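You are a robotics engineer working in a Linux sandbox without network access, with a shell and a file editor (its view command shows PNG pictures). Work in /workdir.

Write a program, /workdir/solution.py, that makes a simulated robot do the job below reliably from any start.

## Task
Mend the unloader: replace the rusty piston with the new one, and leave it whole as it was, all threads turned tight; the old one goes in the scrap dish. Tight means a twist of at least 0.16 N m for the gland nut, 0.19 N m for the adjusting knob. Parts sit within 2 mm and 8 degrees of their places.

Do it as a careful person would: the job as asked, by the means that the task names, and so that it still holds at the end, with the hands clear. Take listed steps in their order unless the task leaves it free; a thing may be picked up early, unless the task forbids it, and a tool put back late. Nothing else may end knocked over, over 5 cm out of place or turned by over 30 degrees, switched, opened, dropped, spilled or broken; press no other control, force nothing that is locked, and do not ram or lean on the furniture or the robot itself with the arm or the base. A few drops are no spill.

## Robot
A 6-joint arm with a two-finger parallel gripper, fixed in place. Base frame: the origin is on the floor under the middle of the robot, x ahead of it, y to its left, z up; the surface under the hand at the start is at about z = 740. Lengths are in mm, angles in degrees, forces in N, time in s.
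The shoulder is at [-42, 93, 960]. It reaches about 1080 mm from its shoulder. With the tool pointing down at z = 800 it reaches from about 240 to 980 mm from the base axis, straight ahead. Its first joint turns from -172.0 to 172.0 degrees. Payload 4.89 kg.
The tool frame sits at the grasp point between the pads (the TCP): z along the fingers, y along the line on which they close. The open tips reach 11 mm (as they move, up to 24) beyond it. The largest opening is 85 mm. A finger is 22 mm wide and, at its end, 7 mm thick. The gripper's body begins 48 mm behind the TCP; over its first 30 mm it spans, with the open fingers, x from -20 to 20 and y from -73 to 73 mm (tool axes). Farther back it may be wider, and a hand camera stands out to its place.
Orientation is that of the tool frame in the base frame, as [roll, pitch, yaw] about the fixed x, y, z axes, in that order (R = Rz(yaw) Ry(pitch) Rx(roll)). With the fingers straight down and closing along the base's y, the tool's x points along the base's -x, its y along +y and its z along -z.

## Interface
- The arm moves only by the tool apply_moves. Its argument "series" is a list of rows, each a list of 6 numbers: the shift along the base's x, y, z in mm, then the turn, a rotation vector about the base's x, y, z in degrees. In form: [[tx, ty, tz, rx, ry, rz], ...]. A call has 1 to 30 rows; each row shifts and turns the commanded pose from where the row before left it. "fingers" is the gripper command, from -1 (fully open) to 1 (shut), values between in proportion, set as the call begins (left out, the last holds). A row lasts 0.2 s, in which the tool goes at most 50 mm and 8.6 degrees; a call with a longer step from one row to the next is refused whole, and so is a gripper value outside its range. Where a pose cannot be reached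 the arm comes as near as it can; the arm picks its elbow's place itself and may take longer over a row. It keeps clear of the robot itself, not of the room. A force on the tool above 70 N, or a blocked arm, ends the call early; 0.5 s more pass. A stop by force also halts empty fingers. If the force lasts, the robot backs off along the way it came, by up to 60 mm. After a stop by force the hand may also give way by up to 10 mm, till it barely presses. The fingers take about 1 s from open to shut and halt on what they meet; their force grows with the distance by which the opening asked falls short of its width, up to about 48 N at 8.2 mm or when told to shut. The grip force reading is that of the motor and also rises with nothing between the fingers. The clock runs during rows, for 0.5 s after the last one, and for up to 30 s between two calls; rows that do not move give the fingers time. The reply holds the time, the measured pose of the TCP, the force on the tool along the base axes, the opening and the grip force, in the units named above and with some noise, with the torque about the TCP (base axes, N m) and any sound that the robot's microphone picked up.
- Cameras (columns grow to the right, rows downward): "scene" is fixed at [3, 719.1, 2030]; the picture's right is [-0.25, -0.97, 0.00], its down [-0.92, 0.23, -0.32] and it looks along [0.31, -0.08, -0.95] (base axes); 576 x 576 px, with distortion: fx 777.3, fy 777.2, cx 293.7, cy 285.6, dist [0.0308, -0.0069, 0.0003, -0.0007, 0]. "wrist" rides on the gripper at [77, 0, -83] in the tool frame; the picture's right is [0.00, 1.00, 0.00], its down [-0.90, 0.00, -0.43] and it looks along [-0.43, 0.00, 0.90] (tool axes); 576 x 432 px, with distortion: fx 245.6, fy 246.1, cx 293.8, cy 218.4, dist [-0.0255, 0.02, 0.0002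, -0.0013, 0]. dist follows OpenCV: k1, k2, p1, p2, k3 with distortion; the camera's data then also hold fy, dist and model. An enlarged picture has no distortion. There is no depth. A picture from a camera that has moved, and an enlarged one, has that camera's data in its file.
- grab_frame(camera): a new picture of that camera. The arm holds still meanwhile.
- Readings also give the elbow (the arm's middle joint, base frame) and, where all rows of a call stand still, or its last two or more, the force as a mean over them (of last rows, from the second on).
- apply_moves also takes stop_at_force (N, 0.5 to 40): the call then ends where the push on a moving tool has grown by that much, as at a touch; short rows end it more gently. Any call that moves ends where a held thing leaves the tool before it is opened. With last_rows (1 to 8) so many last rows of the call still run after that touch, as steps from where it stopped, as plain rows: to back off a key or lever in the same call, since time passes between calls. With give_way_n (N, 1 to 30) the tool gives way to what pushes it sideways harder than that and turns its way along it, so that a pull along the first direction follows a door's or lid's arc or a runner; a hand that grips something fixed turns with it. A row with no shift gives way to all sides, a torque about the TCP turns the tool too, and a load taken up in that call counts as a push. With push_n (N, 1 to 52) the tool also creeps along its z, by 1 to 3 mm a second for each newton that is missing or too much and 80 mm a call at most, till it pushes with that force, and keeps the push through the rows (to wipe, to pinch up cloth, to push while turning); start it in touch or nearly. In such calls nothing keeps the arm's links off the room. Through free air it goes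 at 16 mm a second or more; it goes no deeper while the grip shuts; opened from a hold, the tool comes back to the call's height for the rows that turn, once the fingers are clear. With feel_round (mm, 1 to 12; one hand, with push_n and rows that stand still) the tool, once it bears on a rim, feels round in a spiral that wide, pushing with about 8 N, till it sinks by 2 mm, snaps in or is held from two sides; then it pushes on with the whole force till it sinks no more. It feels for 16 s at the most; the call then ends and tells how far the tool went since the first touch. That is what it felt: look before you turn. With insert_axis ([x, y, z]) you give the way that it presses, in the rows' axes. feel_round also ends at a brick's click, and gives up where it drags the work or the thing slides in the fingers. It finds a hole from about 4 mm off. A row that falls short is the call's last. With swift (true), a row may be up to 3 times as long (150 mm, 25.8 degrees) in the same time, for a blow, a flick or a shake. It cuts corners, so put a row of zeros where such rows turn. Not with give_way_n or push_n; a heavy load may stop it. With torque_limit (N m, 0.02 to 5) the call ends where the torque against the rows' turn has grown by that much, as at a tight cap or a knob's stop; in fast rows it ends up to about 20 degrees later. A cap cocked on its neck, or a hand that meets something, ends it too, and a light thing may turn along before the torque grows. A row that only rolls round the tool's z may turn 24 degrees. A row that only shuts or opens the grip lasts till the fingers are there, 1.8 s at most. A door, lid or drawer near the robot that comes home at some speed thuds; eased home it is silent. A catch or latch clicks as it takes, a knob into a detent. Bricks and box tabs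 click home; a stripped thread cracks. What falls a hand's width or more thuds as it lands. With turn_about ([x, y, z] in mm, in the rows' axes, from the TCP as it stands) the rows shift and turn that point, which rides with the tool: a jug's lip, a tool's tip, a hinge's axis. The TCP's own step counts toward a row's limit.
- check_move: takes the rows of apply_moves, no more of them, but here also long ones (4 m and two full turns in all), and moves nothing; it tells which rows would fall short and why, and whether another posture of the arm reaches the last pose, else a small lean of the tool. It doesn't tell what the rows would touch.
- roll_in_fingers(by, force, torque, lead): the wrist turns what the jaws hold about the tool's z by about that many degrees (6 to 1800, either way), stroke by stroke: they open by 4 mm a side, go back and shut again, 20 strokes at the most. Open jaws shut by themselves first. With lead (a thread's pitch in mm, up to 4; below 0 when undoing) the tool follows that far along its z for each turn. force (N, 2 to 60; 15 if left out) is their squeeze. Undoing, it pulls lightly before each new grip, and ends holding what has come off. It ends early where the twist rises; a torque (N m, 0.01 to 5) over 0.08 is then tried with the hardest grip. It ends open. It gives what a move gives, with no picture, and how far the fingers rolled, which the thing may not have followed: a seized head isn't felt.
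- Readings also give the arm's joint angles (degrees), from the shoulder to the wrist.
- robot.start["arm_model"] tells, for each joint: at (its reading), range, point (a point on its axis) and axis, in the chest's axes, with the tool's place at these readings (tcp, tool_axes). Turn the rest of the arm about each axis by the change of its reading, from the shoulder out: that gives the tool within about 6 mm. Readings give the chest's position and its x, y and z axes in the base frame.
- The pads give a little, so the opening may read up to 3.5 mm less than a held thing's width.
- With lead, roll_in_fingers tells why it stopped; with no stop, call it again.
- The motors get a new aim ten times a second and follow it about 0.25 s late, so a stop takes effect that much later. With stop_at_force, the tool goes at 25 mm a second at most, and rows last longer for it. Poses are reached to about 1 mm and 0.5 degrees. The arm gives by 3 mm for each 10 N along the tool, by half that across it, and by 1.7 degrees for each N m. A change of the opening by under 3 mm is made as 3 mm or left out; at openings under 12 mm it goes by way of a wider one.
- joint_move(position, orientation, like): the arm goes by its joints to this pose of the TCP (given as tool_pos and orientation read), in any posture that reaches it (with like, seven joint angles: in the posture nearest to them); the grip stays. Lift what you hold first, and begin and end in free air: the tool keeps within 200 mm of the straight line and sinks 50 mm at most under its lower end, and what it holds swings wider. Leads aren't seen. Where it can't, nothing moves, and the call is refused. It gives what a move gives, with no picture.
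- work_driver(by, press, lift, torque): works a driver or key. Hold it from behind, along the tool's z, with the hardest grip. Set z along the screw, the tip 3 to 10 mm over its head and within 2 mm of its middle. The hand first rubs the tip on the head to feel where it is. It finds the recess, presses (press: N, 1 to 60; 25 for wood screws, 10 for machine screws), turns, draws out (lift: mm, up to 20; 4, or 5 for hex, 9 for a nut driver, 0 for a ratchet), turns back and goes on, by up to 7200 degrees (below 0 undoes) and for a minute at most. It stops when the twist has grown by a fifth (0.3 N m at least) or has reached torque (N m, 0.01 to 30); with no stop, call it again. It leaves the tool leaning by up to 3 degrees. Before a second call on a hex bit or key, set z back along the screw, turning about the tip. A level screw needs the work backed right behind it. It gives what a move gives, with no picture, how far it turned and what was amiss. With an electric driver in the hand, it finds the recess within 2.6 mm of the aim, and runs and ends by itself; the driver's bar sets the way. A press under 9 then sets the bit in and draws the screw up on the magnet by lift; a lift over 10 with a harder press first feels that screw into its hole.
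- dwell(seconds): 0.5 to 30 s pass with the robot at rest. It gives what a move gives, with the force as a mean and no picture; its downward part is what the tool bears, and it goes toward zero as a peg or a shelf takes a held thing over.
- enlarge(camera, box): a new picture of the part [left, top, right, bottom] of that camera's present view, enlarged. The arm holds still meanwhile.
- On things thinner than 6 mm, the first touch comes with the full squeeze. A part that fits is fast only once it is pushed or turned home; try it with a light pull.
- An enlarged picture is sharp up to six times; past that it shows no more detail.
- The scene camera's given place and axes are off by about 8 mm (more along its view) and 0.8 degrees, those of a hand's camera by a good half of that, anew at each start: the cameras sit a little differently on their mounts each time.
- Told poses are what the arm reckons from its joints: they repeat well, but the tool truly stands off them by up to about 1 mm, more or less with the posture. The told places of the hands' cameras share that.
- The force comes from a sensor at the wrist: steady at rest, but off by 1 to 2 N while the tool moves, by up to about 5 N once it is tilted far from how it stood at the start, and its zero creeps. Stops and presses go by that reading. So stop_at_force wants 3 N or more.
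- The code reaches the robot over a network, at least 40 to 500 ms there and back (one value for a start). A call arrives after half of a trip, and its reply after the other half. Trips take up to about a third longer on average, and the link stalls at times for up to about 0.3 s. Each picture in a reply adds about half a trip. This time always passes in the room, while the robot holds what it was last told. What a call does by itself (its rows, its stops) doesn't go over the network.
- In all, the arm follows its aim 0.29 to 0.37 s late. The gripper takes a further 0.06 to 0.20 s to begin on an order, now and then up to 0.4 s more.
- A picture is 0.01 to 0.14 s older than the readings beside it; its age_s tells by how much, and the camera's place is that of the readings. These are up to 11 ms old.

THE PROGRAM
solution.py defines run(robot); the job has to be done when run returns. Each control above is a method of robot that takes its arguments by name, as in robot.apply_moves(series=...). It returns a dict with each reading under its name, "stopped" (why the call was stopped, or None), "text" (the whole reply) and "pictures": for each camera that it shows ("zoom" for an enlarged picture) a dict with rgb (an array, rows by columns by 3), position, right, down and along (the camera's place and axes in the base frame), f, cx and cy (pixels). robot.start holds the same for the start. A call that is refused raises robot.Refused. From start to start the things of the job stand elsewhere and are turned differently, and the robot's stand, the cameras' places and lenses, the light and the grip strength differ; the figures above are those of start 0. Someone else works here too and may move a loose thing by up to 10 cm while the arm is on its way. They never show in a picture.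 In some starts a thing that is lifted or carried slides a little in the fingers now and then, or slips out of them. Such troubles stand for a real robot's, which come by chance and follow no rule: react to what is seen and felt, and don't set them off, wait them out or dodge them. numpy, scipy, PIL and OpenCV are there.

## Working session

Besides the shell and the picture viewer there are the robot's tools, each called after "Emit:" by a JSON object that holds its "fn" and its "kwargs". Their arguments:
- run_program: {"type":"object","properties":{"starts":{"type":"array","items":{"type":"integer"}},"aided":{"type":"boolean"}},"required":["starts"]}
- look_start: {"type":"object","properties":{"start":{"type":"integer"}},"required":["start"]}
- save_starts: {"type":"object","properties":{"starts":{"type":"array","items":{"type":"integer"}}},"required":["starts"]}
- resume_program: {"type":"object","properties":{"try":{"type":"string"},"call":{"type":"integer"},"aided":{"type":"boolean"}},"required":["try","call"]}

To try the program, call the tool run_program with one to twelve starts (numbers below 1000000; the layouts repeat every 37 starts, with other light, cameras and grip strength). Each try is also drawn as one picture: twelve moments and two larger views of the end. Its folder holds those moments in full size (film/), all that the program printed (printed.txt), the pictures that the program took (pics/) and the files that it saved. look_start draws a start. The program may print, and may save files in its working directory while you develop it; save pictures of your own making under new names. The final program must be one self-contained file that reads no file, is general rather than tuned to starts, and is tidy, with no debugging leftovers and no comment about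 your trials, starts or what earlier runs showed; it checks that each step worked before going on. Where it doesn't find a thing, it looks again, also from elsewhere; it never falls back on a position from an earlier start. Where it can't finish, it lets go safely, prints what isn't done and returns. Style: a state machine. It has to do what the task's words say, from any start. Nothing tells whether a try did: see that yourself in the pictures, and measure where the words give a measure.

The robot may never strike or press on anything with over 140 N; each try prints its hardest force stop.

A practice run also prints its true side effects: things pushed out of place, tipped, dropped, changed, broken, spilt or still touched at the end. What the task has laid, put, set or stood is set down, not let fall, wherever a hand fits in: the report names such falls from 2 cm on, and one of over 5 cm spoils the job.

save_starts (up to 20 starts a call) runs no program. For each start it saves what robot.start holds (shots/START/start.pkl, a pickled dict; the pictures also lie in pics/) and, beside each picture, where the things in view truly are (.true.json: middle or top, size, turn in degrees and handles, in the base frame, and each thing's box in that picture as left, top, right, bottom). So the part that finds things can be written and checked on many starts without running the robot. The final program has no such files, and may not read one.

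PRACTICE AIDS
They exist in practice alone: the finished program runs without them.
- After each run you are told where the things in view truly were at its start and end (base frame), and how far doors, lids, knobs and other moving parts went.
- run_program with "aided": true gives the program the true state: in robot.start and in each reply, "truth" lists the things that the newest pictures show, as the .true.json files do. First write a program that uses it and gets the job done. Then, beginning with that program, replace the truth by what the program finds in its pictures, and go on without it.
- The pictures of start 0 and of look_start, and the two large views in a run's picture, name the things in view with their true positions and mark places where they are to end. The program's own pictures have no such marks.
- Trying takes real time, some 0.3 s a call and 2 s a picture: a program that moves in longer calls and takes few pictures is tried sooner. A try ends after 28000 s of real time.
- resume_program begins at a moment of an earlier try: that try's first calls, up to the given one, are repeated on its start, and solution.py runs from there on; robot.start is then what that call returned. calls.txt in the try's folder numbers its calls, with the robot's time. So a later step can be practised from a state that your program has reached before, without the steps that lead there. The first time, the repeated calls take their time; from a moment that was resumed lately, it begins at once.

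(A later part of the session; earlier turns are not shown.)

Emit:
{"fn": "run_program", "kwargs": {"starts": [4], "aided": true}}

```text
start 4: the program ran to its end; ended at 491 s after 283 calls; force stops 0; side effects: none; picture: runs/013_start4/film.png
truly, at the start (base frame, mm): new piston middle [595.0, -595.0, 790.0], turned 180.0 degrees; adjusting knob middle [730.0, -555.0, 853.0], turned 180.0 degrees; scrap top [560.0, -472.0, 744.0], turned -2.0 degrees
truly, at the end (base frame, mm): new piston middle [730.0, -555.0, 843.0], turned -170.0 degrees; spring washer middle [731.0, -555.0, 841.0], turned -179.0 degrees; valve spring middle [731.0, -554.0, 860.0], turned -179.0 degrees; spring washer middle [743.0, -311.0, 744.0], turned -145.0 degrees; gland nut middle [730.0, -555.0, 827.0], turned 134.0 degrees; adjusting knob middle [760.0, -430.0, 783.0], turned 98.0 degrees; rusty piston middle [560.0, -471.0, 750.0], turned 91.0 degrees; scrap top [560.0, -472.0, 744.0], turned -2.0 degrees; scrap dish middle [560.0, -472.0, 752.0], turned -2.0 degrees; green nozzle middle [389.0, -441.0, 757.0], turned -180.0 degrees; swivel castor middle [386.0, -489.0, 790.0], turned -180.0 degrees; grease tin middle [1095.0, -475.0, 749.0], turned 180.0 degrees; yellow nozzle middle [343.0, -441.0, 757.0], turned -180.0 degrees
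truly, parts that move: service kit box right front ear turns from 90 (shut) to 0 (open) degrees: -0 at the start, -0 to -0 on the way, -0 at the end; service kit box right side turns from 90 (shut) to 0 (open) degrees: 0 at the start, 0 to 0 on the way, 0 at the end; service kit box right back ear turns from 90 (shut) to 0 (open) degrees: 0 at the start, 0 to 0 on the way, 0 at the end
LOST 11.5
```

```bash
cd /workdir; ls runs/013_start4; grep -E "^(==|FIT|TOP|SPOTS|LOST|dict)|out of|sound|thud|crack|click" runs/013_start4/log.txt | cut -c1-400; tail -3 runs/013_start4/log.txt | cut -c1-300
```

```text
calls.txt
film
film.png
log.txt
pics
pics.pkl
printed.txt
solution.py
TOP 896.4000000000001
SPOTS [array([ 760., -430.]), array([ 660., -380.]), array([ 830., -350.]), array([ 590., -370.]), array([ 460., -560.])]
== off adjusting knob
== off spring washer
== off valve spring
== off spring washer
== off gland nut
== old
dict_keys(['stopped', 'text', 'would fall short', 'truth', 'pictures']) would fall short: row 2 (row 2: joint 3 at its end (1 is at the shoulder); short by 448.0 mm and 0.0 degrees; no clear posture reaches the last pose from here)
== new
FIT 0 0.7999999999999545
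== on gland nut
FIT 0 0.39999999999997726
== on spring washer
FIT 0 0.0
== on valve spring
FIT 0 0.10000000000002274
== on spring washer
LOST 11.5
  280 491.1 p=[733.1, -313.5, 929.9] o=[179.8, 0.1, 148.3] F=[-0.2, 0.1, -0.9] T=[-0.03, -0.03, -0.01] w=14.0 g=0.1 
PIC lost2 281 [('new piston', [730.0, -555.0, 843.0], 0), ('spring washer', [731.0, -555.0, 841.0], 0), ('valve spring', [731.0, -554.0, 860.0], 0), ('spring washer', [743.0, -311.0, 744.0], 0), ('gland nut', [730.0, -555.0, 827.0], 0), ('adjusting knob', [760.0, -430.0, 783.0], 0), ('rusty piston',
PIC lost2 282 [('new piston', [730.0, -555.0, 843.0], 0), ('spring washer', [731.0, -555.0, 841.0], 0), ('valve spring', [731.0, -554.0, 860.0], 0), ('spring washer', [743.0, -311.0, 744.0], 0), ('gland nut', [730.0, -555.0, 827.0], 0), ('adjusting knob', [760.0, -430.0, 783.0], 0), ('rusty piston',
```

```bash
cd /workdir && ls && ls runs dev && cat dev/collect.py
```

```text
dev
pics
runs
shots
solution.py
start0
dev:
collect.py
lib0.py
lib1.py

runs:
002_start8
003_start0
004_start0
005_start0
006_start0
007_start0
008_start0
009_start0
010_start0
011_start0
012_start1
012_start10
012_start13
012_start15
012_start17
012_start18
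012_start2
012_start3
012_start4
012_start5
012_start7
012_start9
013_start4
import numpy as np, math, json
from scipy.spatial.transform import Rotation as Rot
import builtins
_f=open('log.txt','w')
def print(*a): builtins.print(*a,file=_f,flush=True)
np.set_printoptions(precision=1, suppress=True)
def pose(yaw,tilt=0): return Rot.from_euler('xyz',[180,0,yaw],degrees=True)*Rot.from_euler('y',tilt,degrees=True)
def uv(a): return np.array([math.cos(math.radians(a)),math.sin(math.radians(a))])
def wrap(a): return (a+180)%360-180
BASE=np.array([60.,0])
def home(p): return math.degrees(math.atan2(p[1]-BASE[1],p[0]-BASE[0]))+180
class Lost(Exception): pass
class H:
    def __init__(s,robot):
        s.robot=robot; s.r=robot.start; s.c=np.array(s.r['tool_pos']); s.yaw=s.r['orientation'][2]%360; s.tilt=0; s.log=[]; s.n=0; s.truth=s.r['truth']
    @property
    def p(s): return np.array(s.r['tool_pos'])
    def call(s,name,**k):
        r=getattr(s.robot,name)(**k); s.n+=1
        if 'tool_pos' in r: s.r=r
        if name=='apply_moves':
            ex=[l for l in r['text'].split('\n') if not l.startswith(('time','tool_pos','orientation','contact_force','torque:','gripper_','joint','elbow','chest','mean force'))]
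            print(f"  {s.n} {r['time']} p={r['tool_pos']} o={r['orientation']} F={r.get('mean force',r['contact_force'])} T={r['torque']} w={r['gripper_width']} g={r['gripper_force']}",' | '.join(ex)[:200].replace('the force on the tool changed by as much as was asked; the commanded pose now lies on the row\'s line, as far along as the tool got','FORCE'))
        return r
    def go(s,p=None,yaw=None,tilt=None,step=30,hold=1,rstep=8,**k):
        p=s.c.copy() if p is None else np.array(p,float); yaw=s.yaw if yaw is None else yaw; tilt=s.tilt if tilt is None else tilt
        d=p-s.c; n=max(1,math.ceil(np.linalg.norm(d)/step),math.ceil(math.hypot(yaw-s.yaw,tilt-s.tilt)/rstep))
        P=np.linspace([*s.c,s.yaw,s.tilt],[*p,yaw,tilt],n+1); P=np.vstack([P]+[P[-1:]]*hold)
        while len(P)>1:
            Q=P[:31]; P=P[30:]
            rows=[[*map(float,b[:3]-a[:3]),*map(float,(pose(*b[3:])*pose(*a[3:]).inv()).as_rotvec(degrees=True))] for a,b in zip(Q,Q[1:])]
            r=s.call('apply_moves',series=rows,**k)
            if r['stopped']:
                if 'measured one' in r['stopped'] or np.linalg.norm(d)<1e-6:
                    s.c=s.p; s.yaw=yaw+wrap(r['orientation'][2]-yaw) if abs(yaw-s.yaw)<1 else (Q[0,3]+Q[-1,3])/2+wrap(r['orientation'][2]-(Q[0,3]+Q[-1,3])/2)
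                else:
                    u=d/np.linalg.norm(d); s.c=Q[0,:3]+u*((s.p-Q[0,:3])@u)
                return r
            s.c=Q[-1,:3].copy(); s.yaw,s.tilt=Q[-1,3:]
        return r
    def up(s,d,**k): return s.go(s.c+[0,0,d],**k)
    def toz(s,z,**k): return s.go([*s.c[:2],z],**k)
    def grip(s,w): return s.go(fingers=float(np.clip(1-2*w/85,-1,1)))
    def touch(s,z,f=4): return s.toz(z,step=max(1.2,abs(s.c[2]-z)/30+.01),hold=0,stop_at_force=f)
    def note(s,tag,r):
        s.truth=r['truth']; s.log.append(dict(tag=tag,n=s.n,c=s.c.tolist(),yaw=s.yaw,tilt=s.tilt,p=s.r['tool_pos'],o=s.r['orientation'],w=s.r['gripper_width'],truth=r['truth'],pos=[float(x) for x in list(r['pictures'].values())[0]['position']],time=s.r['time']))
        s.pics.append((s.log[-1],r['pictures']))
        print('PIC',tag,s.n,[(t['name'],t['centre'],t['tilt']) for t in r['truth'] if t['name'] in NAMES])
    pics=[]
    def pic(s,tag,c='wrist'): s.note(tag,s.call('grab_frame',camera=c))
    def zoom(s,tag,pt,half=30):
        R=pose(s.yaw,s.tilt).as_matrix(); q=R.T@(np.array(pt)-s.p)-[77,0,-83]
        z=q@[-.43,0,.903]; u=294+246*q[1]/z; v=218+246*(q@[-.903,0,-.43])/z; h=max(36,246*half/z)
        s.note(tag,s.call('enlarge',camera='wrist',box=[int(max(0,u-h*4/3)),int(max(0,v-h)),int(min(576,u+h*4/3)),int(min(432,v+h))]))
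    def find(s,name,near):
        c=[t for t in s.truth if t['name']==name]
        return min(c,key=lambda t:np.linalg.norm(np.array(t['centre'][:2])-near[:2])) if c else None
NAMES=('adjusting knob','spring washer','valve spring','gland nut','rusty piston','new piston','scrap dish')
PARTS=[('adjusting knob',810,86,51,64),('spring washer',875,9,26,25.5),('valve spring',845,30,22,30),('spring washer',836,9,26,25.5),('gland nut',817,19,31,31)]
def run(robot):
    h=H(robot)
    try: job(h)
    except Lost as e:
        builtins.print('LOST',e); print('LOST',e); h.pic('lost'); h.pic('lost','scene'); h.toz(max(h.c[2],930)); h.pic('lost2'); h.pic('lost2','scene')
    finally:
        import pickle; pickle.dump(h.pics,open('pics.pkl','wb'))
def held(h,w):
    if h.r['gripper_width']<w-7 or h.r['gripper_force']<15 : raise Lost(str(h.r['gripper_width']))
def job(h):
    k=h.find('adjusting knob',np.zeros(2)); V=np.array(k['centre'][:2],float); vy=k['yaw']
    Y=home(V); ex,ey=uv(vy),uv(vy+90); inn=uv(Y)
    h.toz(1100); h.go([*(V+inn*200),1100],Y); h.toz(1040); h.pic('survey0')
    h.go([*(V+ex*150-ey*80),1000],Y); h.pic('survey1')
    h.go([*V,950],Y); h.pic('survey2')
    for dy,z,off in ((0,950,0),(-130,950,0),(130,950,0),(130,915,0),(0,915,0),(-130,915,0),(0,930,60),(0,930,-60)):
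        h.go([*(V+uv(Y+90)*off+inn*abs(off)/2),z],Y+dy,rstep=8 if abs(z-h.c[2])>0 or off else 20); h.zoom('cal',[*V,896],22)
    h.go([*V,930],Y); h.grip(0); h.touch(912,3); print('TOP',h.p[2]-23.8); h.up(6); h.grip(68)
    N=V+ex*135+ey*40
    h.go([*V,930]); h.go([*N,930]); h.pic('new0'); h.toz(875); h.zoom('new0',[*N,790],50); h.toz(930)
    h.pic('dish0'); d=[t for t in h.truth if t['name']=='scrap'][0]
    D=np.array(d['top'][:2]); spots=[]
    for i,part in enumerate(PARTS):
        best=None
        for a in range(-100,280,10):
            for b in range(-205,10,10):
                q=V+ex*a+ey*b; e=q-D
                dd=np.hypot(max(abs(e@uv(d['yaw']))-70,0),max(abs(e@uv(d['yaw']+90))-45,0))
                c=min([dd-50,np.linalg.norm(q-V)-125,np.linalg.norm(q-N)-100,865-np.linalg.norm(q-BASE)]+[np.linalg.norm(q-o)-(100 if j==0 else 58) for j,o in enumerate(spots)])
                sc=min(c,3)*10-np.linalg.norm(q-V)*.1
                if best is None or sc>best[0]: best=(sc,q)
        spots.append(best[1])
    print('SPOTS',spots)
    for (name,foot,ht,w,gz),S in zip(PARTS,spots):
        print('== off',name)
        h.grip(w+16); h.go([*V,930],Y); h.zoom('stack',[*V,860],45)
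        if name in('adjusting knob','gland nut'):
            y0=Y-150
            if name=='gland nut': y0=vy+60*math.ceil((Y-160-vy)/60)
            h.go(yaw=y0,rstep=22); h.toz(foot+gz)
            st=300 if y0+300<Y+160 else 240
            for i in range(9):
                h.grip(w-14); h.go(h.c+[0,0,st/240],y0+st,rstep=20)
                if (i+1)*st>=1080:
                    h.up(3,step=1,hold=3)
                    if h.r['mean force'][2]>-3: break
                    h.up(-3)
                h.grip(w+14); h.go(yaw=y0,rstep=22)
            h.up(8,step=3); h.go(yaw=Y,rstep=22)
        else:
            h.toz(foot+gz); h.grip(w-9)
        held(h,w); h.zoom('hand0 '+name,h.c-[0,0,gz-ht/2],max(25,ht*.6))
        h.toz(895+gz,step=8); held(h,w)
        h.go([*S,895+gz],home(S)); held(h,w); h.toz(740+gz+15); held(h,w)
        h.zoom('hand1 '+name,h.c-[0,0,gz-ht/2],max(25,ht*.6))
        h.touch(740+gz-8,3); h.grip(w+16); h.toz(740+ht+45); h.zoom('parked '+name,[*S,740+ht/2],max(25,ht*.6)); h.toz(930)
    print('== old')
    h.grip(30); h.go([*V,930],Y); h.zoom('stem',[*V,860],45); h.pic('dish1')
    g=np.array([*V,872])-pose(Y,-45).as_matrix()[:,2]*13
    h.go(g+[0,0,45],Y,-45); h.go(g); h.grip(0); h.pic('hand0 old'); h.up(45,step=5); held(h,12)
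    d=[t for t in h.truth if t['name']=='scrap'][0]; D=np.array(d['top'][:2])
    cands=[]
    for a in (0,180):
        y=home(D)+wrap(d['yaw']+a-home(D)); q=D-uv(y)*150
        cands.append((min(np.linalg.norm(q-V),np.linalg.norm(q-N),np.linalg.norm(q-spots[0]),150)-abs(y-home(D))*.1-max(0,np.linalg.norm(q-BASE)-860),y))
    y=max(cands)[1]
    h.go([*D,940],home(D),0); h.pic('dish2')
    d=[t for t in h.truth if t['name']=='scrap'][0]; D=np.array(d['top'][:2])
    g=np.array([*(D-uv(y)*27),800])-pose(y,32).as_matrix()[:,2]*13
    h.go([*g[:2],920],y,0); h.go(tilt=32); h.pic('hand1 old')
    print(h.call('check_move',series=[[0,0,-100,0,0,0],[500,0,0,0,0,0]]).keys(), h.robot.check_move(series=[[0,0,-100,0,0,0],[900,0,0,0,0,0]])['text'])
    h.go(g,stop_at_force=10); held(h,12); h.touch(765,3); h.grip(25); h.toz(920); h.pic('scrapped'); h.go(tilt=0)
    print('== new')
    h.go([*N,930],home(N)); h.pic('new1'); N=np.array(h.find('new piston',N)['centre'][:2]); h.go([*N,875]); h.zoom('new1',[*N,790],50)
    h.toz(830); h.grip(0); h.zoom('hand0 new',[*N,790],50); h.up(25,step=5); held(h,12); h.zoom('hand1 new',h.c-[0,0,40],50); h.toz(925); h.go([*V,925],Y); held(h,12); h.zoom('hand2 new',h.c-[0,0,50],50)
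    def fit(zrim,zseat,gap):
        for i,(r,a) in enumerate([(0,0)]+[(gap,a) for a in range(0,360,60)]+[(2*gap,a) for a in range(0,360,30)]):
            h.go([*(V+uv(a)*r),zrim+4]); h.touch(zseat-8,4)
            if h.p[2]<zrim-4: print('FIT',i,h.p[2]-zseat); return
            h.toz(zrim+4)
        raise Lost('fit')
    fit(822+87,795+87,1.8); h.grip(30); h.toz(930); h.zoom('stem new',[*V,860],45)
    for (name,foot,ht,w,gz),S in list(zip(PARTS,spots))[::-1]:
        print('== on',name)
        h.grip(w+16); h.go([*S,930],home(S)); h.pic('fetch '+name)
        t=h.find(name,S); S=np.array(t['centre'][:2])
        if t['tilt']>5: raise Lost('tilted')
        h.go([*S,930]); h.toz(740+ht+45); h.zoom('fetch '+name,[*S,740+ht/2],max(25,ht*.6)); S=np.array(h.find(name,S)['centre'][:2])
        h.go([*S,740+gz]); h.grip(w-12); held(h,w-1); h.up(15,step=8); h.zoom('hand2 '+name,h.c-[0,0,gz-ht/2],max(25,ht*.6))
        h.toz(897+gz); held(h,w-1); h.go([*V,897+gz],Y); held(h,w-1); h.zoom('hand3 '+name,h.c-[0,0,gz-ht/2],max(25,ht*.6))
        if name=='adjusting knob':
            h.toz(828+gz,step=5,stop_at_force=6); fit(822+gz,816+gz,1.1)
        else: fit(890+gz,foot+gz+(4.5 if name=='gland nut' else 0),1.8)
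        if name in('adjusting knob','gland nut'):
            h.up(-1); y0=Y+120; st=120
            for i in range(10):
                r=h.go(h.c-[0,0,st/240],h.yaw-st,rstep=10,hold=0,torque_limit=0.1)
                if r['stopped']: break
                h.grip(w+12); h.go(yaw=y0,rstep=22); h.grip(w-14); st=240
            for i in range(20):
                r=h.go(yaw=h.yaw-2,hold=2)
                if r['torque'][2]>(0.3 if ht>50 else 0.25): break
        h.grip(w+16); h.toz(930); h.go(yaw=Y,rstep=20); h.zoom('fitted '+name,[*V,860],45)
    h.pic('end')
```

```bash
cd /workdir && ls runs/013_start4 && wc runs/013_start4/log.txt && cut -c1-260 runs/013_start4/log.txt | head -150
```

```text
calls.txt
film
film.png
log.txt
pics
pics.pkl
printed.txt
solution.py
  300  6119 43810 runs/013_start4/log.txt
  1 1.5 p=[622.2, 46.5, 1099.8] o=[-180.0, 0.0, -180.0] F=[-0.2, -0.4, 0.3] T=[0.05, -0.04, -0.04] w=85.0 g=0.0 
  2 5.7 p=[575.9, -427.2, 1100.6] o=[-180.0, 0.1, 140.5] F=[-0.2, 0.0, 0.0] T=[-0.02, -0.02, 0.01] w=85.0 g=0.0 
  3 7.0 p=[576.0, -427.2, 1040.4] o=[-180.0, 0.1, 140.5] F=[0.0, 0.2, 0.2] T=[-0.04, 0.03, 0.0] w=85.0 g=0.1 
PIC survey0 4 [('new piston', [595.0, -595.0, 790.0], 0), ('adjusting knob', [730.0, -555.0, 853.0], 0), ('scrap dish', [560.0, -472.0, 752.0], 0)]
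  5 8.6 p=[579.7, -475.0, 1000.1] o=[-180.0, 0.1, 140.5] F=[-0.4, 0.2, 0.4] T=[-0.02, -0.03, 0.02] w=85.0 g=0.0 
PIC survey1 6 [('new piston', [595.0, -595.0, 790.0], 0), ('adjusting knob', [730.0, -555.0, 853.0], 0), ('scrap dish', [560.0, -472.0, 752.0], 0)]
  7 10.8 p=[730.3, -554.6, 950.1] o=[180.0, 0.1, 140.6] F=[-0.2, 0.2, 0.1] T=[-0.04, -0.02, -0.01] w=85.0 g=0.0 
PIC survey2 8 [('new piston', [595.0, -595.0, 790.0], 0), ('adjusting knob', [730.0, -555.0, 853.0], 0), ('scrap dish', [560.0, -472.0, 752.0], 0)]
  9 12.1 p=[730.1, -554.8, 950.3] o=[180.0, 0.2, 140.6] F=[-0.24, 0.46, 0.08] T=[-0.05, -0.02, -0.01] w=85.0 g=0.1 
PIC cal 10 [('new piston', [595.0, -595.0, 790.0], 0), ('adjusting knob', [730.0, -555.0, 853.0], 0), ('scrap dish', [560.0, -472.0, 752.0], 0)]
  11 14.7 p=[730.0, -554.7, 950.3] o=[-180.0, 0.2, 10.3] F=[0.0, 0.1, 0.4] T=[-0.01, 0.02, -0.01] w=85.0 g=0.1 
PIC cal 12 [('new piston', [595.0, -595.0, 790.0], 0), ('adjusting knob', [730.0, -555.0, 853.0], 0), ('scrap dish', [560.0, -472.0, 752.0], 0)]
  13 18.3 p=[730.1, -554.6, 950.6] o=[179.7, 0.0, -89.7] F=[0.0, 0.5, 0.3] T=[-0.07, 0.0, -0.01] w=85.0 g=0.0 
PIC cal 14 [('new piston', [595.0, -595.0, 790.0], 0), ('adjusting knob', [730.0, -555.0, 853.0], 0), ('scrap dish', [560.0, -472.0, 752.0], 0)]
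  15 19.7 p=[730.3, -554.4, 915.2] o=[179.7, 0.0, -89.8] F=[0.3, 0.1, 0.7] T=[0.0, 0.05, 0.0] w=85.0 g=0.1 
PIC cal 16 [('new piston', [595.0, -595.0, 790.0], 0), ('adjusting knob', [730.0, -555.0, 853.0], 0), ('scrap dish', [560.0, -472.0, 752.0], 0)]
  17 22.1 p=[730.5, -554.4, 915.5] o=[179.9, 0.1, 140.1] F=[0.2, 0.2, -0.1] T=[-0.03, 0.04, 0.01] w=85.0 g=0.1 
PIC cal 18 [('new piston', [595.0, -595.0, 790.0], 0), ('adjusting knob', [730.0, -555.0, 853.0], 0), ('scrap dish', [560.0, -472.0, 752.0], 0)]
  19 24.5 p=[730.0, -554.7, 915.5] o=[179.9, 0.1, 10.3] F=[0.6, 0.3, -0.3] T=[-0.04, 0.11, -0.01] w=85.0 g=0.1 
PIC cal 20 [('new piston', [595.0, -595.0, 790.0], 0), ('adjusting knob', [730.0, -555.0, 853.0], 0), ('scrap dish', [560.0, -472.0, 752.0], 0)]
  21 28.9 p=[668.8, -582.1, 930.8] o=[-180.0, 0.1, 140.1] F=[0.2, 0.0, -0.9] T=[0.01, 0.05, -0.01] w=85.0 g=0.0 
PIC cal 22 [('new piston', [595.0, -595.0, 790.0], 0), ('adjusting knob', [730.0, -555.0, 853.0], 0), ('scrap dish', [560.0, -472.0, 752.0], 0)]
  23 30.9 p=[745.3, -488.9, 929.9] o=[-180.0, 0.1, 140.1] F=[-0.2, 0.0, 0.3] T=[-0.01, -0.03, -0.01] w=85.0 g=0.0 
PIC cal 24 [('new piston', [595.0, -595.0, 790.0], 0), ('adjusting knob', [730.0, -555.0, 853.0], 0), ('scrap dish', [560.0, -472.0, 752.0], 0)]
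  25 32.6 p=[730.0, -554.7, 930.8] o=[179.9, 0.1, 140.1] F=[0.2, 0.5, -0.3] T=[-0.05, 0.06, -0.01] w=85.0 g=0.0 
  26 34.9 p=[730.1, -554.4, 930.8] o=[-180.0, 0.1, 140.3] F=[0.1, 0.32, -0.47] T=[-0.04, 0.01, -0.01] w=0.0 g=31.4 
  27 37.9 p=[729.9, -554.2, 920.2] o=[-180.0, 0.1, 140.3] F=[0.4, -0.7, 0.9] T=[0.08, 0.04, 0.01] w=0.0 g=33.9 stopped in row 12: FORCE
TOP 896.4000000000001
  28 39.0 p=[729.8, -554.2, 926.4] o=[-180.0, 0.1, 140.3] F=[0.4, 0.1, -0.4] T=[-0.01, 0.08, -0.01] w=0.0 g=31.5 
  29 41.1 p=[729.9, -554.2, 926.3] o=[-180.0, 0.1, 140.3] F=[0.46, 0.18, -0.35] T=[0.0, 0.1, -0.01] w=68.2 g=0.0 
  30 42.3 p=[730.2, -554.2, 930.2] o=[-180.0, 0.1, 140.3] F=[-0.3, 0.3, -0.6] T=[-0.02, -0.05, 0.0] w=68.2 g=0.1 
  31 44.2 p=[595.2, -594.9, 929.8] o=[179.9, 0.1, 140.3] F=[0.5, 0.6, -0.2] T=[-0.07, 0.11, 0.02] w=68.2 g=0.0 
PIC new0 32 [('new piston', [595.0, -595.0, 790.0], 0), ('adjusting knob', [730.0, -555.0, 853.0], 0), ('scrap dish', [560.0, -472.0, 752.0], 0)]
  33 45.6 p=[595.1, -594.8, 874.6] o=[-180.0, 0.1, 140.3] F=[-0.1, 0.3, 0.5] T=[-0.05, 0.01, 0.0] w=68.2 g=0.1 
PIC new0 34 [('new piston', [595.0, -595.0, 790.0], 0), ('adjusting knob', [730.0, -555.0, 853.0], 0), ('scrap dish', [560.0, -472.0, 752.0], 0)]
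  35 47.1 p=[595.1, -594.6, 930.2] o=[-180.0, 0.1, 140.3] F=[0.1, 0.2, -0.1] T=[-0.02, 0.03, 0.0] w=68.2 g=0.0 
PIC dish0 36 [('new piston', [595.0, -595.0, 790.0], 0), ('adjusting knob', [730.0, -555.0, 853.0], 0), ('scrap dish', [560.0, -472.0, 752.0], 0)]
SPOTS [array([ 760., -430.]), array([ 660., -380.]), array([ 830., -350.]), array([ 590., -370.]), array([ 460., -560.])]
== off adjusting knob
  37 48.4 p=[595.1, -594.6, 929.8] o=[-180.0, 0.1, 140.3] F=[0.3, 0.06, -0.02] T=[-0.02, 0.07, 0.0] w=68.2 g=0.2 
  38 50.3 p=[730.0, -554.5, 929.8] o=[-180.0, 0.1, 140.3] F=[-0.1, 0.5, -0.2] T=[-0.09, 0.0, 0.0] w=68.2 g=0.0 
PIC stack 39 [('new piston', [595.0, -595.0, 790.0], 0), ('adjusting knob', [730.0, -555.0, 853.0], 0), ('scrap dish', [560.0, -472.0, 752.0], 0)]
  40 52.7 p=[730.0, -554.3, 929.7] o=[180.0, 0.2, -9.6] F=[-0.3, -0.2, 0.2] T=[0.01, -0.03, -0.01] w=68.2 g=0.1 
  41 54.1 p=[730.0, -554.5, 874.1] o=[180.0, 0.2, -9.5] F=[-0.1, 0.4, 0.4] T=[-0.08, 0.01, 0.02] w=68.2 g=0.1 
  42 55.8 p=[730.0, -555.2, 874.6] o=[179.9, 0.1, -9.6] F=[-0.06, -1.46, 0.62] T=[-0.07, 0.03, -0.01] w=49.7 g=43.9 
  43 59.7 p=[730.0, -555.4, 875.8] o=[179.9, 0.1, -69.5] F=[0.3, 0.2, 0.2] T=[-0.05, 0.04, -0.04] w=49.7 g=44.4 
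  44 61.3 p=[730.0, -555.4, 875.8] o=[179.9, 0.1, -69.5] F=[0.21, 0.19, 0.01] T=[-0.02, 0.02, 0.01] w=65.5 g=0.1 
  45 65.0 p=[730.0, -555.2, 875.5] o=[180.0, 0.0, -9.7] F=[0.6, 0.2, -0.2] T=[-0.02, 0.1, -0.01] w=65.5 g=0.2 
  46 66.8 p=[730.0, -555.3, 875.7] o=[180.0, 0.0, -9.7] F=[0.37, 0.07, 0.04] T=[-0.03, 0.07, -0.04] w=49.7 g=43.9 
  47 70.7 p=[729.9, -555.1, 876.8] o=[-180.0, 0.0, -69.8] F=[-0.1, 0.6, 0.1] T=[-0.08, -0.02, -0.06] w=49.7 g=44.3 
  48 72.2 p=[729.9, -555.1, 876.8] o=[-180.0, 0.0, -69.7] F=[0.26, 0.31, -0.18] T=[-0.01, 0.05, 0.0] w=65.5 g=0.0 
  49 76.0 p=[729.9, -554.9, 877.0] o=[-180.0, 0.0, -9.8] F=[0.2, 0.6, -0.5] T=[-0.07, 0.04, 0.0] w=65.5 g=0.2 
  50 77.7 p=[730.0, -555.2, 877.5] o=[179.9, 0.0, -9.8] F=[0.28, -0.31, 0.07] T=[-0.04, 0.06, -0.02] w=49.7 g=44.1 
  51 81.7 p=[729.9, -555.2, 878.7] o=[-180.0, 0.0, -69.7] F=[0.0, -0.1, 0.0] T=[0.01, -0.01, -0.04] w=49.7 g=44.0 
  52 83.0 p=[729.9, -555.1, 878.3] o=[-180.0, 0.0, -69.7] F=[-0.01, 0.46, -0.2] T=[-0.05, 0.03, -0.01] w=65.5 g=0.1 
  53 86.7 p=[730.1, -555.1, 878.2] o=[-179.8, 0.1, -9.8] F=[-0.4, 0.4, 0.2] T=[-0.05, -0.03, -0.02] w=65.5 g=0.1 
  54 88.5 p=[730.1, -555.2, 878.5] o=[-179.9, 0.1, -9.8] F=[-0.28, -0.15, 0.23] T=[-0.08, 0.02, -0.05] w=49.7 g=43.8 
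  55 92.4 p=[729.9, -555.4, 879.7] o=[-179.9, 0.1, -69.9] F=[0.0, -0.3, -0.1] T=[-0.01, 0.03, -0.02] w=49.7 g=43.4 
  56 94.3 p=[729.9, -555.4, 879.8] o=[-179.9, 0.1, -69.9] F=[-0.46, 0.18, -7.65] T=[-0.05, 0.0, 0.01] w=49.7 g=44.1 
  57 95.5 p=[729.9, -555.4, 879.7] o=[-179.9, 0.1, -69.9] F=[-0.5, 0.8, -1.5] T=[0.03, 0.07, 0.01] w=49.7 g=43.7 
  58 97.0 p=[729.9, -555.4, 879.7] o=[-179.9, 0.1, -69.9] F=[0.19, 0.25, -0.62] T=[-0.03, 0.08, -0.01] w=65.5 g=0.1 
  59 100.7 p=[729.9, -555.0, 879.7] o=[-179.8, 0.1, -9.6] F=[-0.1, 0.4, 0.1] T=[-0.06, 0.0, 0.0] w=65.5 g=0.1 
  60 102.5 p=[729.8, -555.2, 879.9] o=[-179.9, 0.1, -9.6] F=[0.07, -0.26, 0.31] T=[-0.11, 0.06, 0.0] w=49.7 g=43.9 
  61 106.4 p=[729.9, -555.1, 881.1] o=[-179.9, 0.0, -69.6] F=[0.6, 0.7, -0.6] T=[-0.1, 0.07, -0.02] w=49.7 g=43.8 
  62 108.4 p=[730.1, -555.1, 883.9] o=[180.0, 0.0, -69.7] F=[0.05, 0.27, -1.14] T=[0.01, 0.02, -0.02] w=49.7 g=43.4 
  63 109.9 p=[729.8, -555.1, 892.4] o=[180.0, 0.0, -69.7] F=[0.1, 0.3, -1.3] T=[-0.03, 0.02, -0.03] w=49.7 g=43.5 
  64 112.2 p=[729.9, -555.1, 892.5] o=[-179.8, 0.1, 140.6] F=[-0.1, 0.2, -0.9] T=[-0.02, -0.02, -0.01] w=49.7 g=44.4 
PIC hand0 adjusting knob 65 [('new piston', [595.0, -595.0, 790.0], 0), ('adjusting knob', [730.0, -555.0, 871.0], 0), ('scrap dish', [560.0, -472.0, 752.0], 0)]
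  66 115.0 p=[730.0, -555.0, 959.7] o=[-179.9, -0.3, 140.1] F=[0.5, 0.3, -1.4] T=[-0.03, 0.1, 0.0] w=49.7 g=44.0 
  67 117.0 p=[759.7, -429.4, 960.0] o=[-179.8, 0.1, 148.3] F=[0.1, 0.2, -1.2] T=[-0.03, 0.01, 0.02] w=49.7 g=43.8 
  68 118.9 p=[760.3, -429.9, 819.8] o=[-179.8, 0.1, 148.3] F=[0.3, 0.7, -0.8] T=[-0.08, 0.07, 0.03] w=49.7 g=43.9 
PIC hand1 adjusting knob 69 [('new piston', [595.0, -595.0, 790.0], 0), ('adjusting knob', [760.0, -430.0, 798.0], 0), ('scrap dish', [560.0, -472.0, 752.0], 0)]
  70 123.0 p=[760.2, -429.5, 804.9] o=[-179.8, 0.1, 148.3] F=[0.1, 0.7, 0.0] T=[-0.06, 0.01, 0.02] w=49.7 g=43.8 stopped in row 17: FORCE
  71 124.5 p=[760.2, -429.5, 804.9] o=[-179.8, 0.1, 148.3] F=[0.04, 0.62, -0.37] T=[-0.08, 0.04, 0.02] w=67.5 g=0.0 
  72 126.0 p=[759.9, -429.5, 871.4] o=[-179.8, 0.1, 148.3] F=[0.3, 0.4, -0.7] T=[-0.05, 0.03, -0.01] w=67.5 g=0.0 
PIC parked adjusting knob 73 [('new piston', [595.0, -595.0, 790.0], 0), ('adjusting knob', [760.0, -430.0, 783.0], 0), ('scrap dish', [560.0, -472.0, 752.0], 0)]
  74 127.4 p=[759.8, -429.5, 929.7] o=[-179.8, 0.1, 148.3] F=[-0.4, 0.2, -0.3] T=[-0.01, -0.05, -0.01] w=67.5 g=0.1 
== off spring washer
  75 129.0 p=[759.9, -429.5, 929.7] o=[-179.8, 0.1, 148.3] F=[-0.2, 0.33, -0.65] T=[-0.01, -0.01, -0.02] w=42.3 g=0.1 
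  76 130.9 p=[729.7, -554.7, 929.3] o=[-179.9, 0.0, 140.2] F=[0.1, -0.1, 0.2] T=[0.01, 0.04, -0.01] w=42.3 g=0.1 
PIC stack 77 [('new piston', [595.0, -595.0, 790.0], 0), ('spring washer', [730.0, -555.0, 841.0], 0), ('valve spring', [730.0, -555.0, 860.0], 0), ('spring washer', [730.0, -555.0, 880.0], 0), ('gland nut', [730.0, -555.0, 827.0], 0), ('adjusting knob', [760.
  78 132.1 p=[730.3, -554.8, 900.7] o=[-179.9, 0.0, 140.3] F=[0.0, 0.7, -0.4] T=[-0.08, 0.03, 0.0] w=42.3 g=0.0 
  79 134.8 p=[730.3, -554.8, 900.8] o=[-179.9, 0.0, 140.3] F=[0.16, 0.57, 1.09] T=[-0.11, 0.05, 0.0] w=25.5 g=42.7 
PIC hand0 spring washer 80 [('new piston', [595.0, -595.0, 790.0], 0), ('spring washer', [730.0, -555.0, 841.0], 0), ('valve spring', [730.0, -555.0, 860.0], 0), ('spring washer', [730.0, -555.0, 880.0], 0), ('gland nut', [730.0, -555.0, 827.0], 0), ('adjustin
  81 136.4 p=[730.4, -554.6, 920.1] o=[-179.9, 0.0, 140.3] F=[0.3, 0.5, -1.1] T=[-0.06, 0.06, -0.02] w=25.5 g=43.1 
  82 138.7 p=[659.8, -379.4, 920.8] o=[-180.0, 0.1, 147.4] F=[0.4, 0.1, -0.8] T=[0.01, 0.07, 0.01] w=25.5 g=43.2 
  83 140.7 p=[660.2, -380.1, 780.5] o=[-180.0, 0.1, 147.4] F=[0.1, 0.0, -0.8] T=[0.02, 0.03, -0.01] w=25.5 g=43.0 
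PIC hand1 spring washer 84 [('new piston', [595.0, -595.0, 790.0], 0), ('spring washer', [660.0, -380.0, 759.0], 0), ('adjusting knob', [760.0, -430.0, 783.0], 0), ('scrap dish', [560.0, -472.0, 752.0], 0)]
  85 144.5 p=[660.3, -380.1, 765.7] o=[-180.0, 0.1, 147.4] F=[0.0, 0.1, 0.8] T=[-0.05, -0.03, 0.02] w=25.5 g=42.8 stopped in row 16: FORCE
  86 146.4 p=[660.3, -380.1, 765.7] o=[-180.0, 0.1, 147.4] F=[-0.03, 0.22, 0.12] T=[-0.06, -0.01, 0.02] w=42.3 g=0.0 
  87 147.6 p=[660.2, -379.9, 793.6] o=[-180.0, 0.2, 147.4] F=[0.2, 0.8, -0.6] T=[-0.12, 0.04, -0.02] w=42.3 g=0.1 
PIC parked spring washer 88 [('new piston', [595.0, -595.0, 790.0], 0), ('spring washer', [660.0, -380.0, 744.0], 0), ('adjusting knob', [760.0, -430.0, 783.0], 0), ('scrap dish', [560.0, -472.0, 752.0], 0)]
  89 149.6 p=[660.2, -379.7, 930.3] o=[-180.0, 0.1, 147.4] F=[0.2, 0.2, -0.7] T=[-0.02, 0.03, -0.01] w=42.3 g=0.1 
== off valve spring
  90 150.9 p=[660.2, -379.7, 930.2] o=[-180.0, 0.1, 147.4] F=[0.13, 0.5, -0.86] T=[-0.04, 0.05, -0.01] w=38.5 g=0.1 
  91 153.3 p=[729.9, -554.6, 929.6] o=[-179.9, 0.2, 140.3] F=[0.0, 0.0, -0.8] T=[0.01, 0.02, -0.01] w=38.5 g=0.1 
PIC stack 92 [('new piston', [595.0, -595.0, 790.0], 0), ('spring washer', [730.0, -555.0, 841.0], 0), ('valve spring', [730.0, -555.0, 860.0], 0), ('gland nut', [730.0, -555.0, 827.0], 0), ('adjusting knob', [760.0, -430.0, 783.0], 0), ('rusty piston', [730.0
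  93 154.7 p=[730.0, -554.8, 874.5] o=[-179.9, 0.0, 140.3] F=[-0.2, -0.2, -0.3] T=[0.02, -0.01, 0.01] w=38.5 g=0.1 
  94 157.1 p=[730.0, -554.8, 874.6] o=[-179.9, 0.0, 140.3] F=[-0.13, -0.34, -0.1] T=[0.05, 0.07, 0.02] w=21.7 g=43.0 
PIC hand0 valve spring 95 [('new piston', [595.0, -595.0, 790.0], 0), ('spring washer', [730.0, -555.0, 841.0], 0), ('valve spring', [730.0, -555.0, 860.0], 0), ('gland nut', [730.0, -555.0, 827.0], 0), ('adjusting knob', [760.0, -430.0, 783.0], 0), ('rusty pi
  96 159.5 p=[730.3, -554.6, 925.1] o=[-179.9, 0.0, 140.3] F=[0.4, 0.2, -1.2] T=[-0.03, 0.08, -0.02] w=21.7 g=42.9 
  97 162.1 p=[829.8, -350.3, 924.5] o=[180.0, 0.1, 155.4] F=[-0.2, -0.2, -0.8] T=[0.05, -0.03, -0.01] w=21.7 g=43.0 
  98 164.0 p=[829.7, -350.1, 784.7] o=[180.0, 0.1, 155.4] F=[-0.1, -0.1, -1.1] T=[0.02, 0.01, 0.01] w=21.7 g=42.6 
PIC hand1 valve spring 99 [('new piston', [595.0, -595.0, 790.0], 0), ('valve spring', [830.0, -350.0, 770.0], 0), ('adjusting knob', [760.0, -430.0, 783.0], 0), ('scrap dish', [560.0, -472.0, 752.0], 0)]
  100 168.1 p=[829.7, -350.2, 769.3] o=[180.0, 0.1, 155.4] F=[0.5, -0.3, 0.2] T=[0.02, 0.07, 0.05] w=21.7 g=43.1 stopped in row 17: FORCE
  101 169.6 p=[829.7, -350.2, 769.3] o=[180.0, 0.1, 155.4] F=[0.06, 0.09, -0.19] T=[-0.04, 0.02, 0.05] w=38.5 g=0.0 
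  102 170.9 p=[829.9, -350.3, 814.7] o=[180.0, 0.1, 155.4] F=[0.0, 0.1, -0.3] T=[-0.01, 0.03, 0.0] w=38.5 g=0.1 
PIC parked valve spring 103 [('new piston', [595.0, -595.0, 790.0], 0), ('valve spring', [830.0, -350.0, 755.0], 0), ('adjusting knob', [760.0, -430.0, 783.0], 0), ('scrap dish', [560.0, -472.0, 752.0], 0)]
  104 172.8 p=[829.7, -349.7, 930.1] o=[180.0, 0.1, 155.4] F=[-0.5, 0.5, -0.9] T=[-0.08, -0.04, -0.01] w=38.5 g=0.2 
== off spring washer
  105 173.9 p=[829.7, -349.7, 930.0] o=[180.0, 0.1, 155.4] F=[-0.45, 0.34, -0.83] T=[-0.05, -0.01, -0.02] w=42.3 g=0.0 
  106 176.4 p=[729.7, -554.8, 930.0] o=[-180.0, -0.1, 140.2] F=[0.3, 1.0, -0.1] T=[-0.14, 0.06, 0.03] w=42.3 g=0.1 
PIC stack 107 [('new piston', [595.0, -595.0, 790.0], 0), ('spring washer', [730.0, -555.0, 841.0], 0), ('gland nut', [730.0, -555.0, 827.0], 0), ('adjusting knob', [760.0, -430.0, 783.0], 0), ('rusty piston', [730.0, -555.0, 843.0], 0), ('scrap dish', [560.0,
  108 178.0 p=[730.0, -554.8, 861.9] o=[-180.0, 0.0, 140.2] F=[-0.5, -0.2, -0.1] T=[0.02, -0.04, 0.02] w=42.3 g=0.1 
  109 180.5 p=[730.0, -554.8, 862.0] o=[-180.0, 0.0, 140.2] F=[-0.36, -0.38, -0.19] T=[0.08, -0.04, 0.02] w=25.5 g=42.8 
PIC hand0 spring washer 110 [('new piston', [595.0, -595.0, 790.0], 0), ('spring washer', [730.0, -555.0, 841.0], 0), ('gland nut', [730.0, -555.0, 827.0], 0), ('adjusting knob', [760.0, -430.0, 783.0], 0), ('rusty piston', [730.0, -555.0, 843.0], 0), ('scrap 
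  111 183.1 p=[730.3, -554.7, 920.9] o=[-180.0, 0.0, 140.2] F=[-0.1, 0.1, -0.5] T=[-0.02, 0.0, -0.03] w=25.5 g=43.2 
  112 185.6 p=[590.1, -369.7, 921.3] o=[-179.9, 0.0, 144.9] F=[-0.2, -0.1, -0.6] T=[0.04, -0.01, 0.0] w=25.5 g=42.7 
  113 187.6 p=[590.1, -369.9, 780.9] o=[-179.9, 0.0, 144.9] F=[0.3, 0.0, -0.4] T=[0.0, 0.05, 0.02] w=25.5 g=43.0 
PIC hand1 spring washer 114 [('new piston', [595.0, -595.0, 790.0], 0), ('spring washer', [590.0, -370.0, 760.0], 0), ('adjusting knob', [760.0, -430.0, 783.0], 0), ('scrap dish', [560.0, -472.0, 752.0], 0)]
  115 191.5 p=[590.1, -370.1, 765.7] o=[-179.9, 0.0, 144.9] F=[0.0, -0.6, 0.0] T=[0.08, 0.01, 0.03] w=25.5 g=43.1 stopped in row 17: FORCE
  116 193.1 p=[590.1, -370.0, 765.7] o=[-179.9, 0.0, 144.9] F=[-0.15, -0.48, -0.23] T=[0.07, 0.05, 0.03] w=42.3 g=0.0 
  117 194.2 p=[590.1, -369.9, 794.5] o=[-179.9, 0.0, 144.9] F=[-0.1, 0.1, -0.2] T=[0.0, 0.0, 0.01] w=42.3 g=0.0 
PIC parked spring washer 118 [('new piston', [595.0, -595.0, 790.0], 0), ('spring washer', [590.0, -370.0, 744.0], 0), ('adjusting knob', [760.0, -430.0, 783.0], 0), ('scrap dish', [560.0, -472.0, 752.0], 0)]
  119 196.2 p=[590.1, -369.9, 930.3] o=[-179.9, 0.0, 144.9] F=[0.3, -0.1, -0.5] T=[0.01, 0.06, -0.01] w=42.3 g=0.1 
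== off gland nut
  120 197.6 p=[590.1, -369.9, 930.3] o=[-179.9, 0.0, 144.9] F=[0.12, 0.02, -0.64] T=[0.03, 0.01, -0.01] w=47.6 g=0.0 
  121 200.1 p=[730.2, -554.9, 930.4] o=[-180.0, 0.2, 140.4] F=[-0.1, 0.0, -0.6] T=[0.0, 0.01, -0.02] w=47.6 g=0.0 
PIC stack 122 [('new piston', [595.0, -595.0, 790.0], 0), ('gland nut', [730.0, -555.0, 827.0], 0), ('adjusting knob', [760.0, -430.0, 783.0], 0), ('rusty piston', [730.0, -555.0, 843.0], 0), ('scrap dish', [560.0, -472.0, 752.0], 0)]
  123 202.5 p=[730.3, -554.4, 930.2] o=[-179.8, 0.0, -0.3] F=[-0.2, 0.5, -0.1] T=[-0.09, -0.01, 0.01] w=47.6 g=0.0 
  124 204.0 p=[730.5, -554.7, 848.6] o=[-179.8, 0.0, -0.2] F=[-0.4, 0.0, -0.2] T=[0.0, -0.04, 0.03] w=47.6 g=0.1 
  125 205.6 p=[730.5, -555.2, 848.8] o=[-179.9, 0.0, -0.2] F=[0.17, -1.54, -0.01] T=[0.03, -0.01, 0.03] w=31.1 g=44.2 
  126 209.5 p=[730.0, -555.4, 849.9] o=[180.0, -0.2, -59.8] F=[1.2, -4.4, -0.4] T=[-0.04, 0.07, -0.02] w=31.1 g=43.0 
  127 211.5 p=[730.0, -555.5, 849.9] o=[-180.0, -0.2, -59.6] F=[0.31, -0.38, -0.58] T=[0.03, 0.08, 0.0] w=45.1 g=0.2 
  128 215.2 p=[730.4, -554.8, 850.2] o=[-179.9, 0.2, -0.1] F=[0.0, 0.3, -0.4] T=[-0.06, 0.01, 0.01] w=45.1 g=0.1 
  129 216.9 p=[730.2, -555.2, 850.3] o=[-180.0, 0.2, -0.1] F=[0.44, -1.47, -0.15] T=[-0.07, 0.06, -0.02] w=31.1 g=43.4 
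  130 220.9 p=[730.1, -555.7, 851.7] o=[-179.9, 0.0, -59.8] F=[1.9, -2.9, -1.1] T=[-0.05, 0.05, -0.01] w=31.1 g=44.0 
  131 222.4 p=[729.6, -555.0, 851.4] o=[-179.9, -0.1, -60.3] F=[0.46, -0.95, -0.86] T=[0.06, 0.02, 0.02] w=45.1 g=0.1 
  132 226.2 p=[729.7, -554.9, 851.2] o=[-179.9, 0.0, -0.2] F=[-0.2, 0.1, -0.5] T=[-0.02, 0.0, 0.0] w=45.1 g=0.1 
  133 227.7 p=[729.8, -555.3, 851.4] o=[180.0, 0.0, -0.2] F=[0.1, -1.18, -0.21] T=[-0.03, 0.03, 0.0] w=31.1 g=43.7 
  134 231.6 p=[729.9, -555.2, 852.6] o=[-180.0, 0.0, -60.3] F=[0.0, -0.2, -0.6] T=[0.02, 0.03, -0.02] w=31.1 g=43.8 
  135 233.0 p=[730.0, -555.2, 852.5] o=[-180.0, 0.0, -60.3] F=[0.41, -0.09, -0.6] T=[0.01, 0.05, 0.01] w=45.1 g=0.1 
  136 236.7 p=[730.2, -555.1, 852.8] o=[179.9, 0.0, -0.3] F=[-0.2, -0.1, -0.8] T=[0.0, -0.01, 0.0] w=45.1 g=0.1 
  137 238.2 p=[730.1, -555.2, 852.8] o=[-180.0, 0.0, -0.2] F=[0.0, -0.24, -0.9] T=[0.05, 0.04, 0.0] w=31.1 g=43.9 
  138 242.2 p=[729.8, -555.0, 853.7] o=[179.8, 0.1, -60.1] F=[-0.3, -0.1, -1.6] T=[0.02, -0.02, 0.0] w=31.1 g=44.0 
  139 244.2 p=[729.9, -555.2, 857.1] o=[179.8, 0.1, -60.1] F=[0.54, 0.03, -1.46] T=[0.04, 0.11, 0.0] w=31.1 g=44.1 
  140 245.7 p=[729.8, -555.0, 864.8] o=[179.8, 0.1, -60.1] F=[0.1, 0.0, -1.7] T=[0.02, 0.03, 0.0] w=31.1 g=43.6 
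  141 248.2 p=[729.9, -554.9, 865.2] o=[-180.0, 0.1, 140.4] F=[0.1, 0.1, -1.0] T=[0.0, 0.03, 0.04] w=31.1 g=43.7 
PIC hand0 gland nut 142 [('new piston', [595.0, -595.0, 790.0], 0), ('gland nut', [730.0, -555.0, 843.0], 0), ('adjusting knob', [760.0, -430.0, 783.0], 0), ('rusty piston', [730.0, -555.0, 843.0], 0), ('scrap dish', [560.0, -472.0, 752.0], 0)]
  143 250.8 p=[730.1, -554.9, 928.0] o=[-180.0, 0.1, 140.4] F=[0.4, 0.0, -1.9] T=[-0.01, 0.06, -0.02] w=31.1 g=44.4 
```

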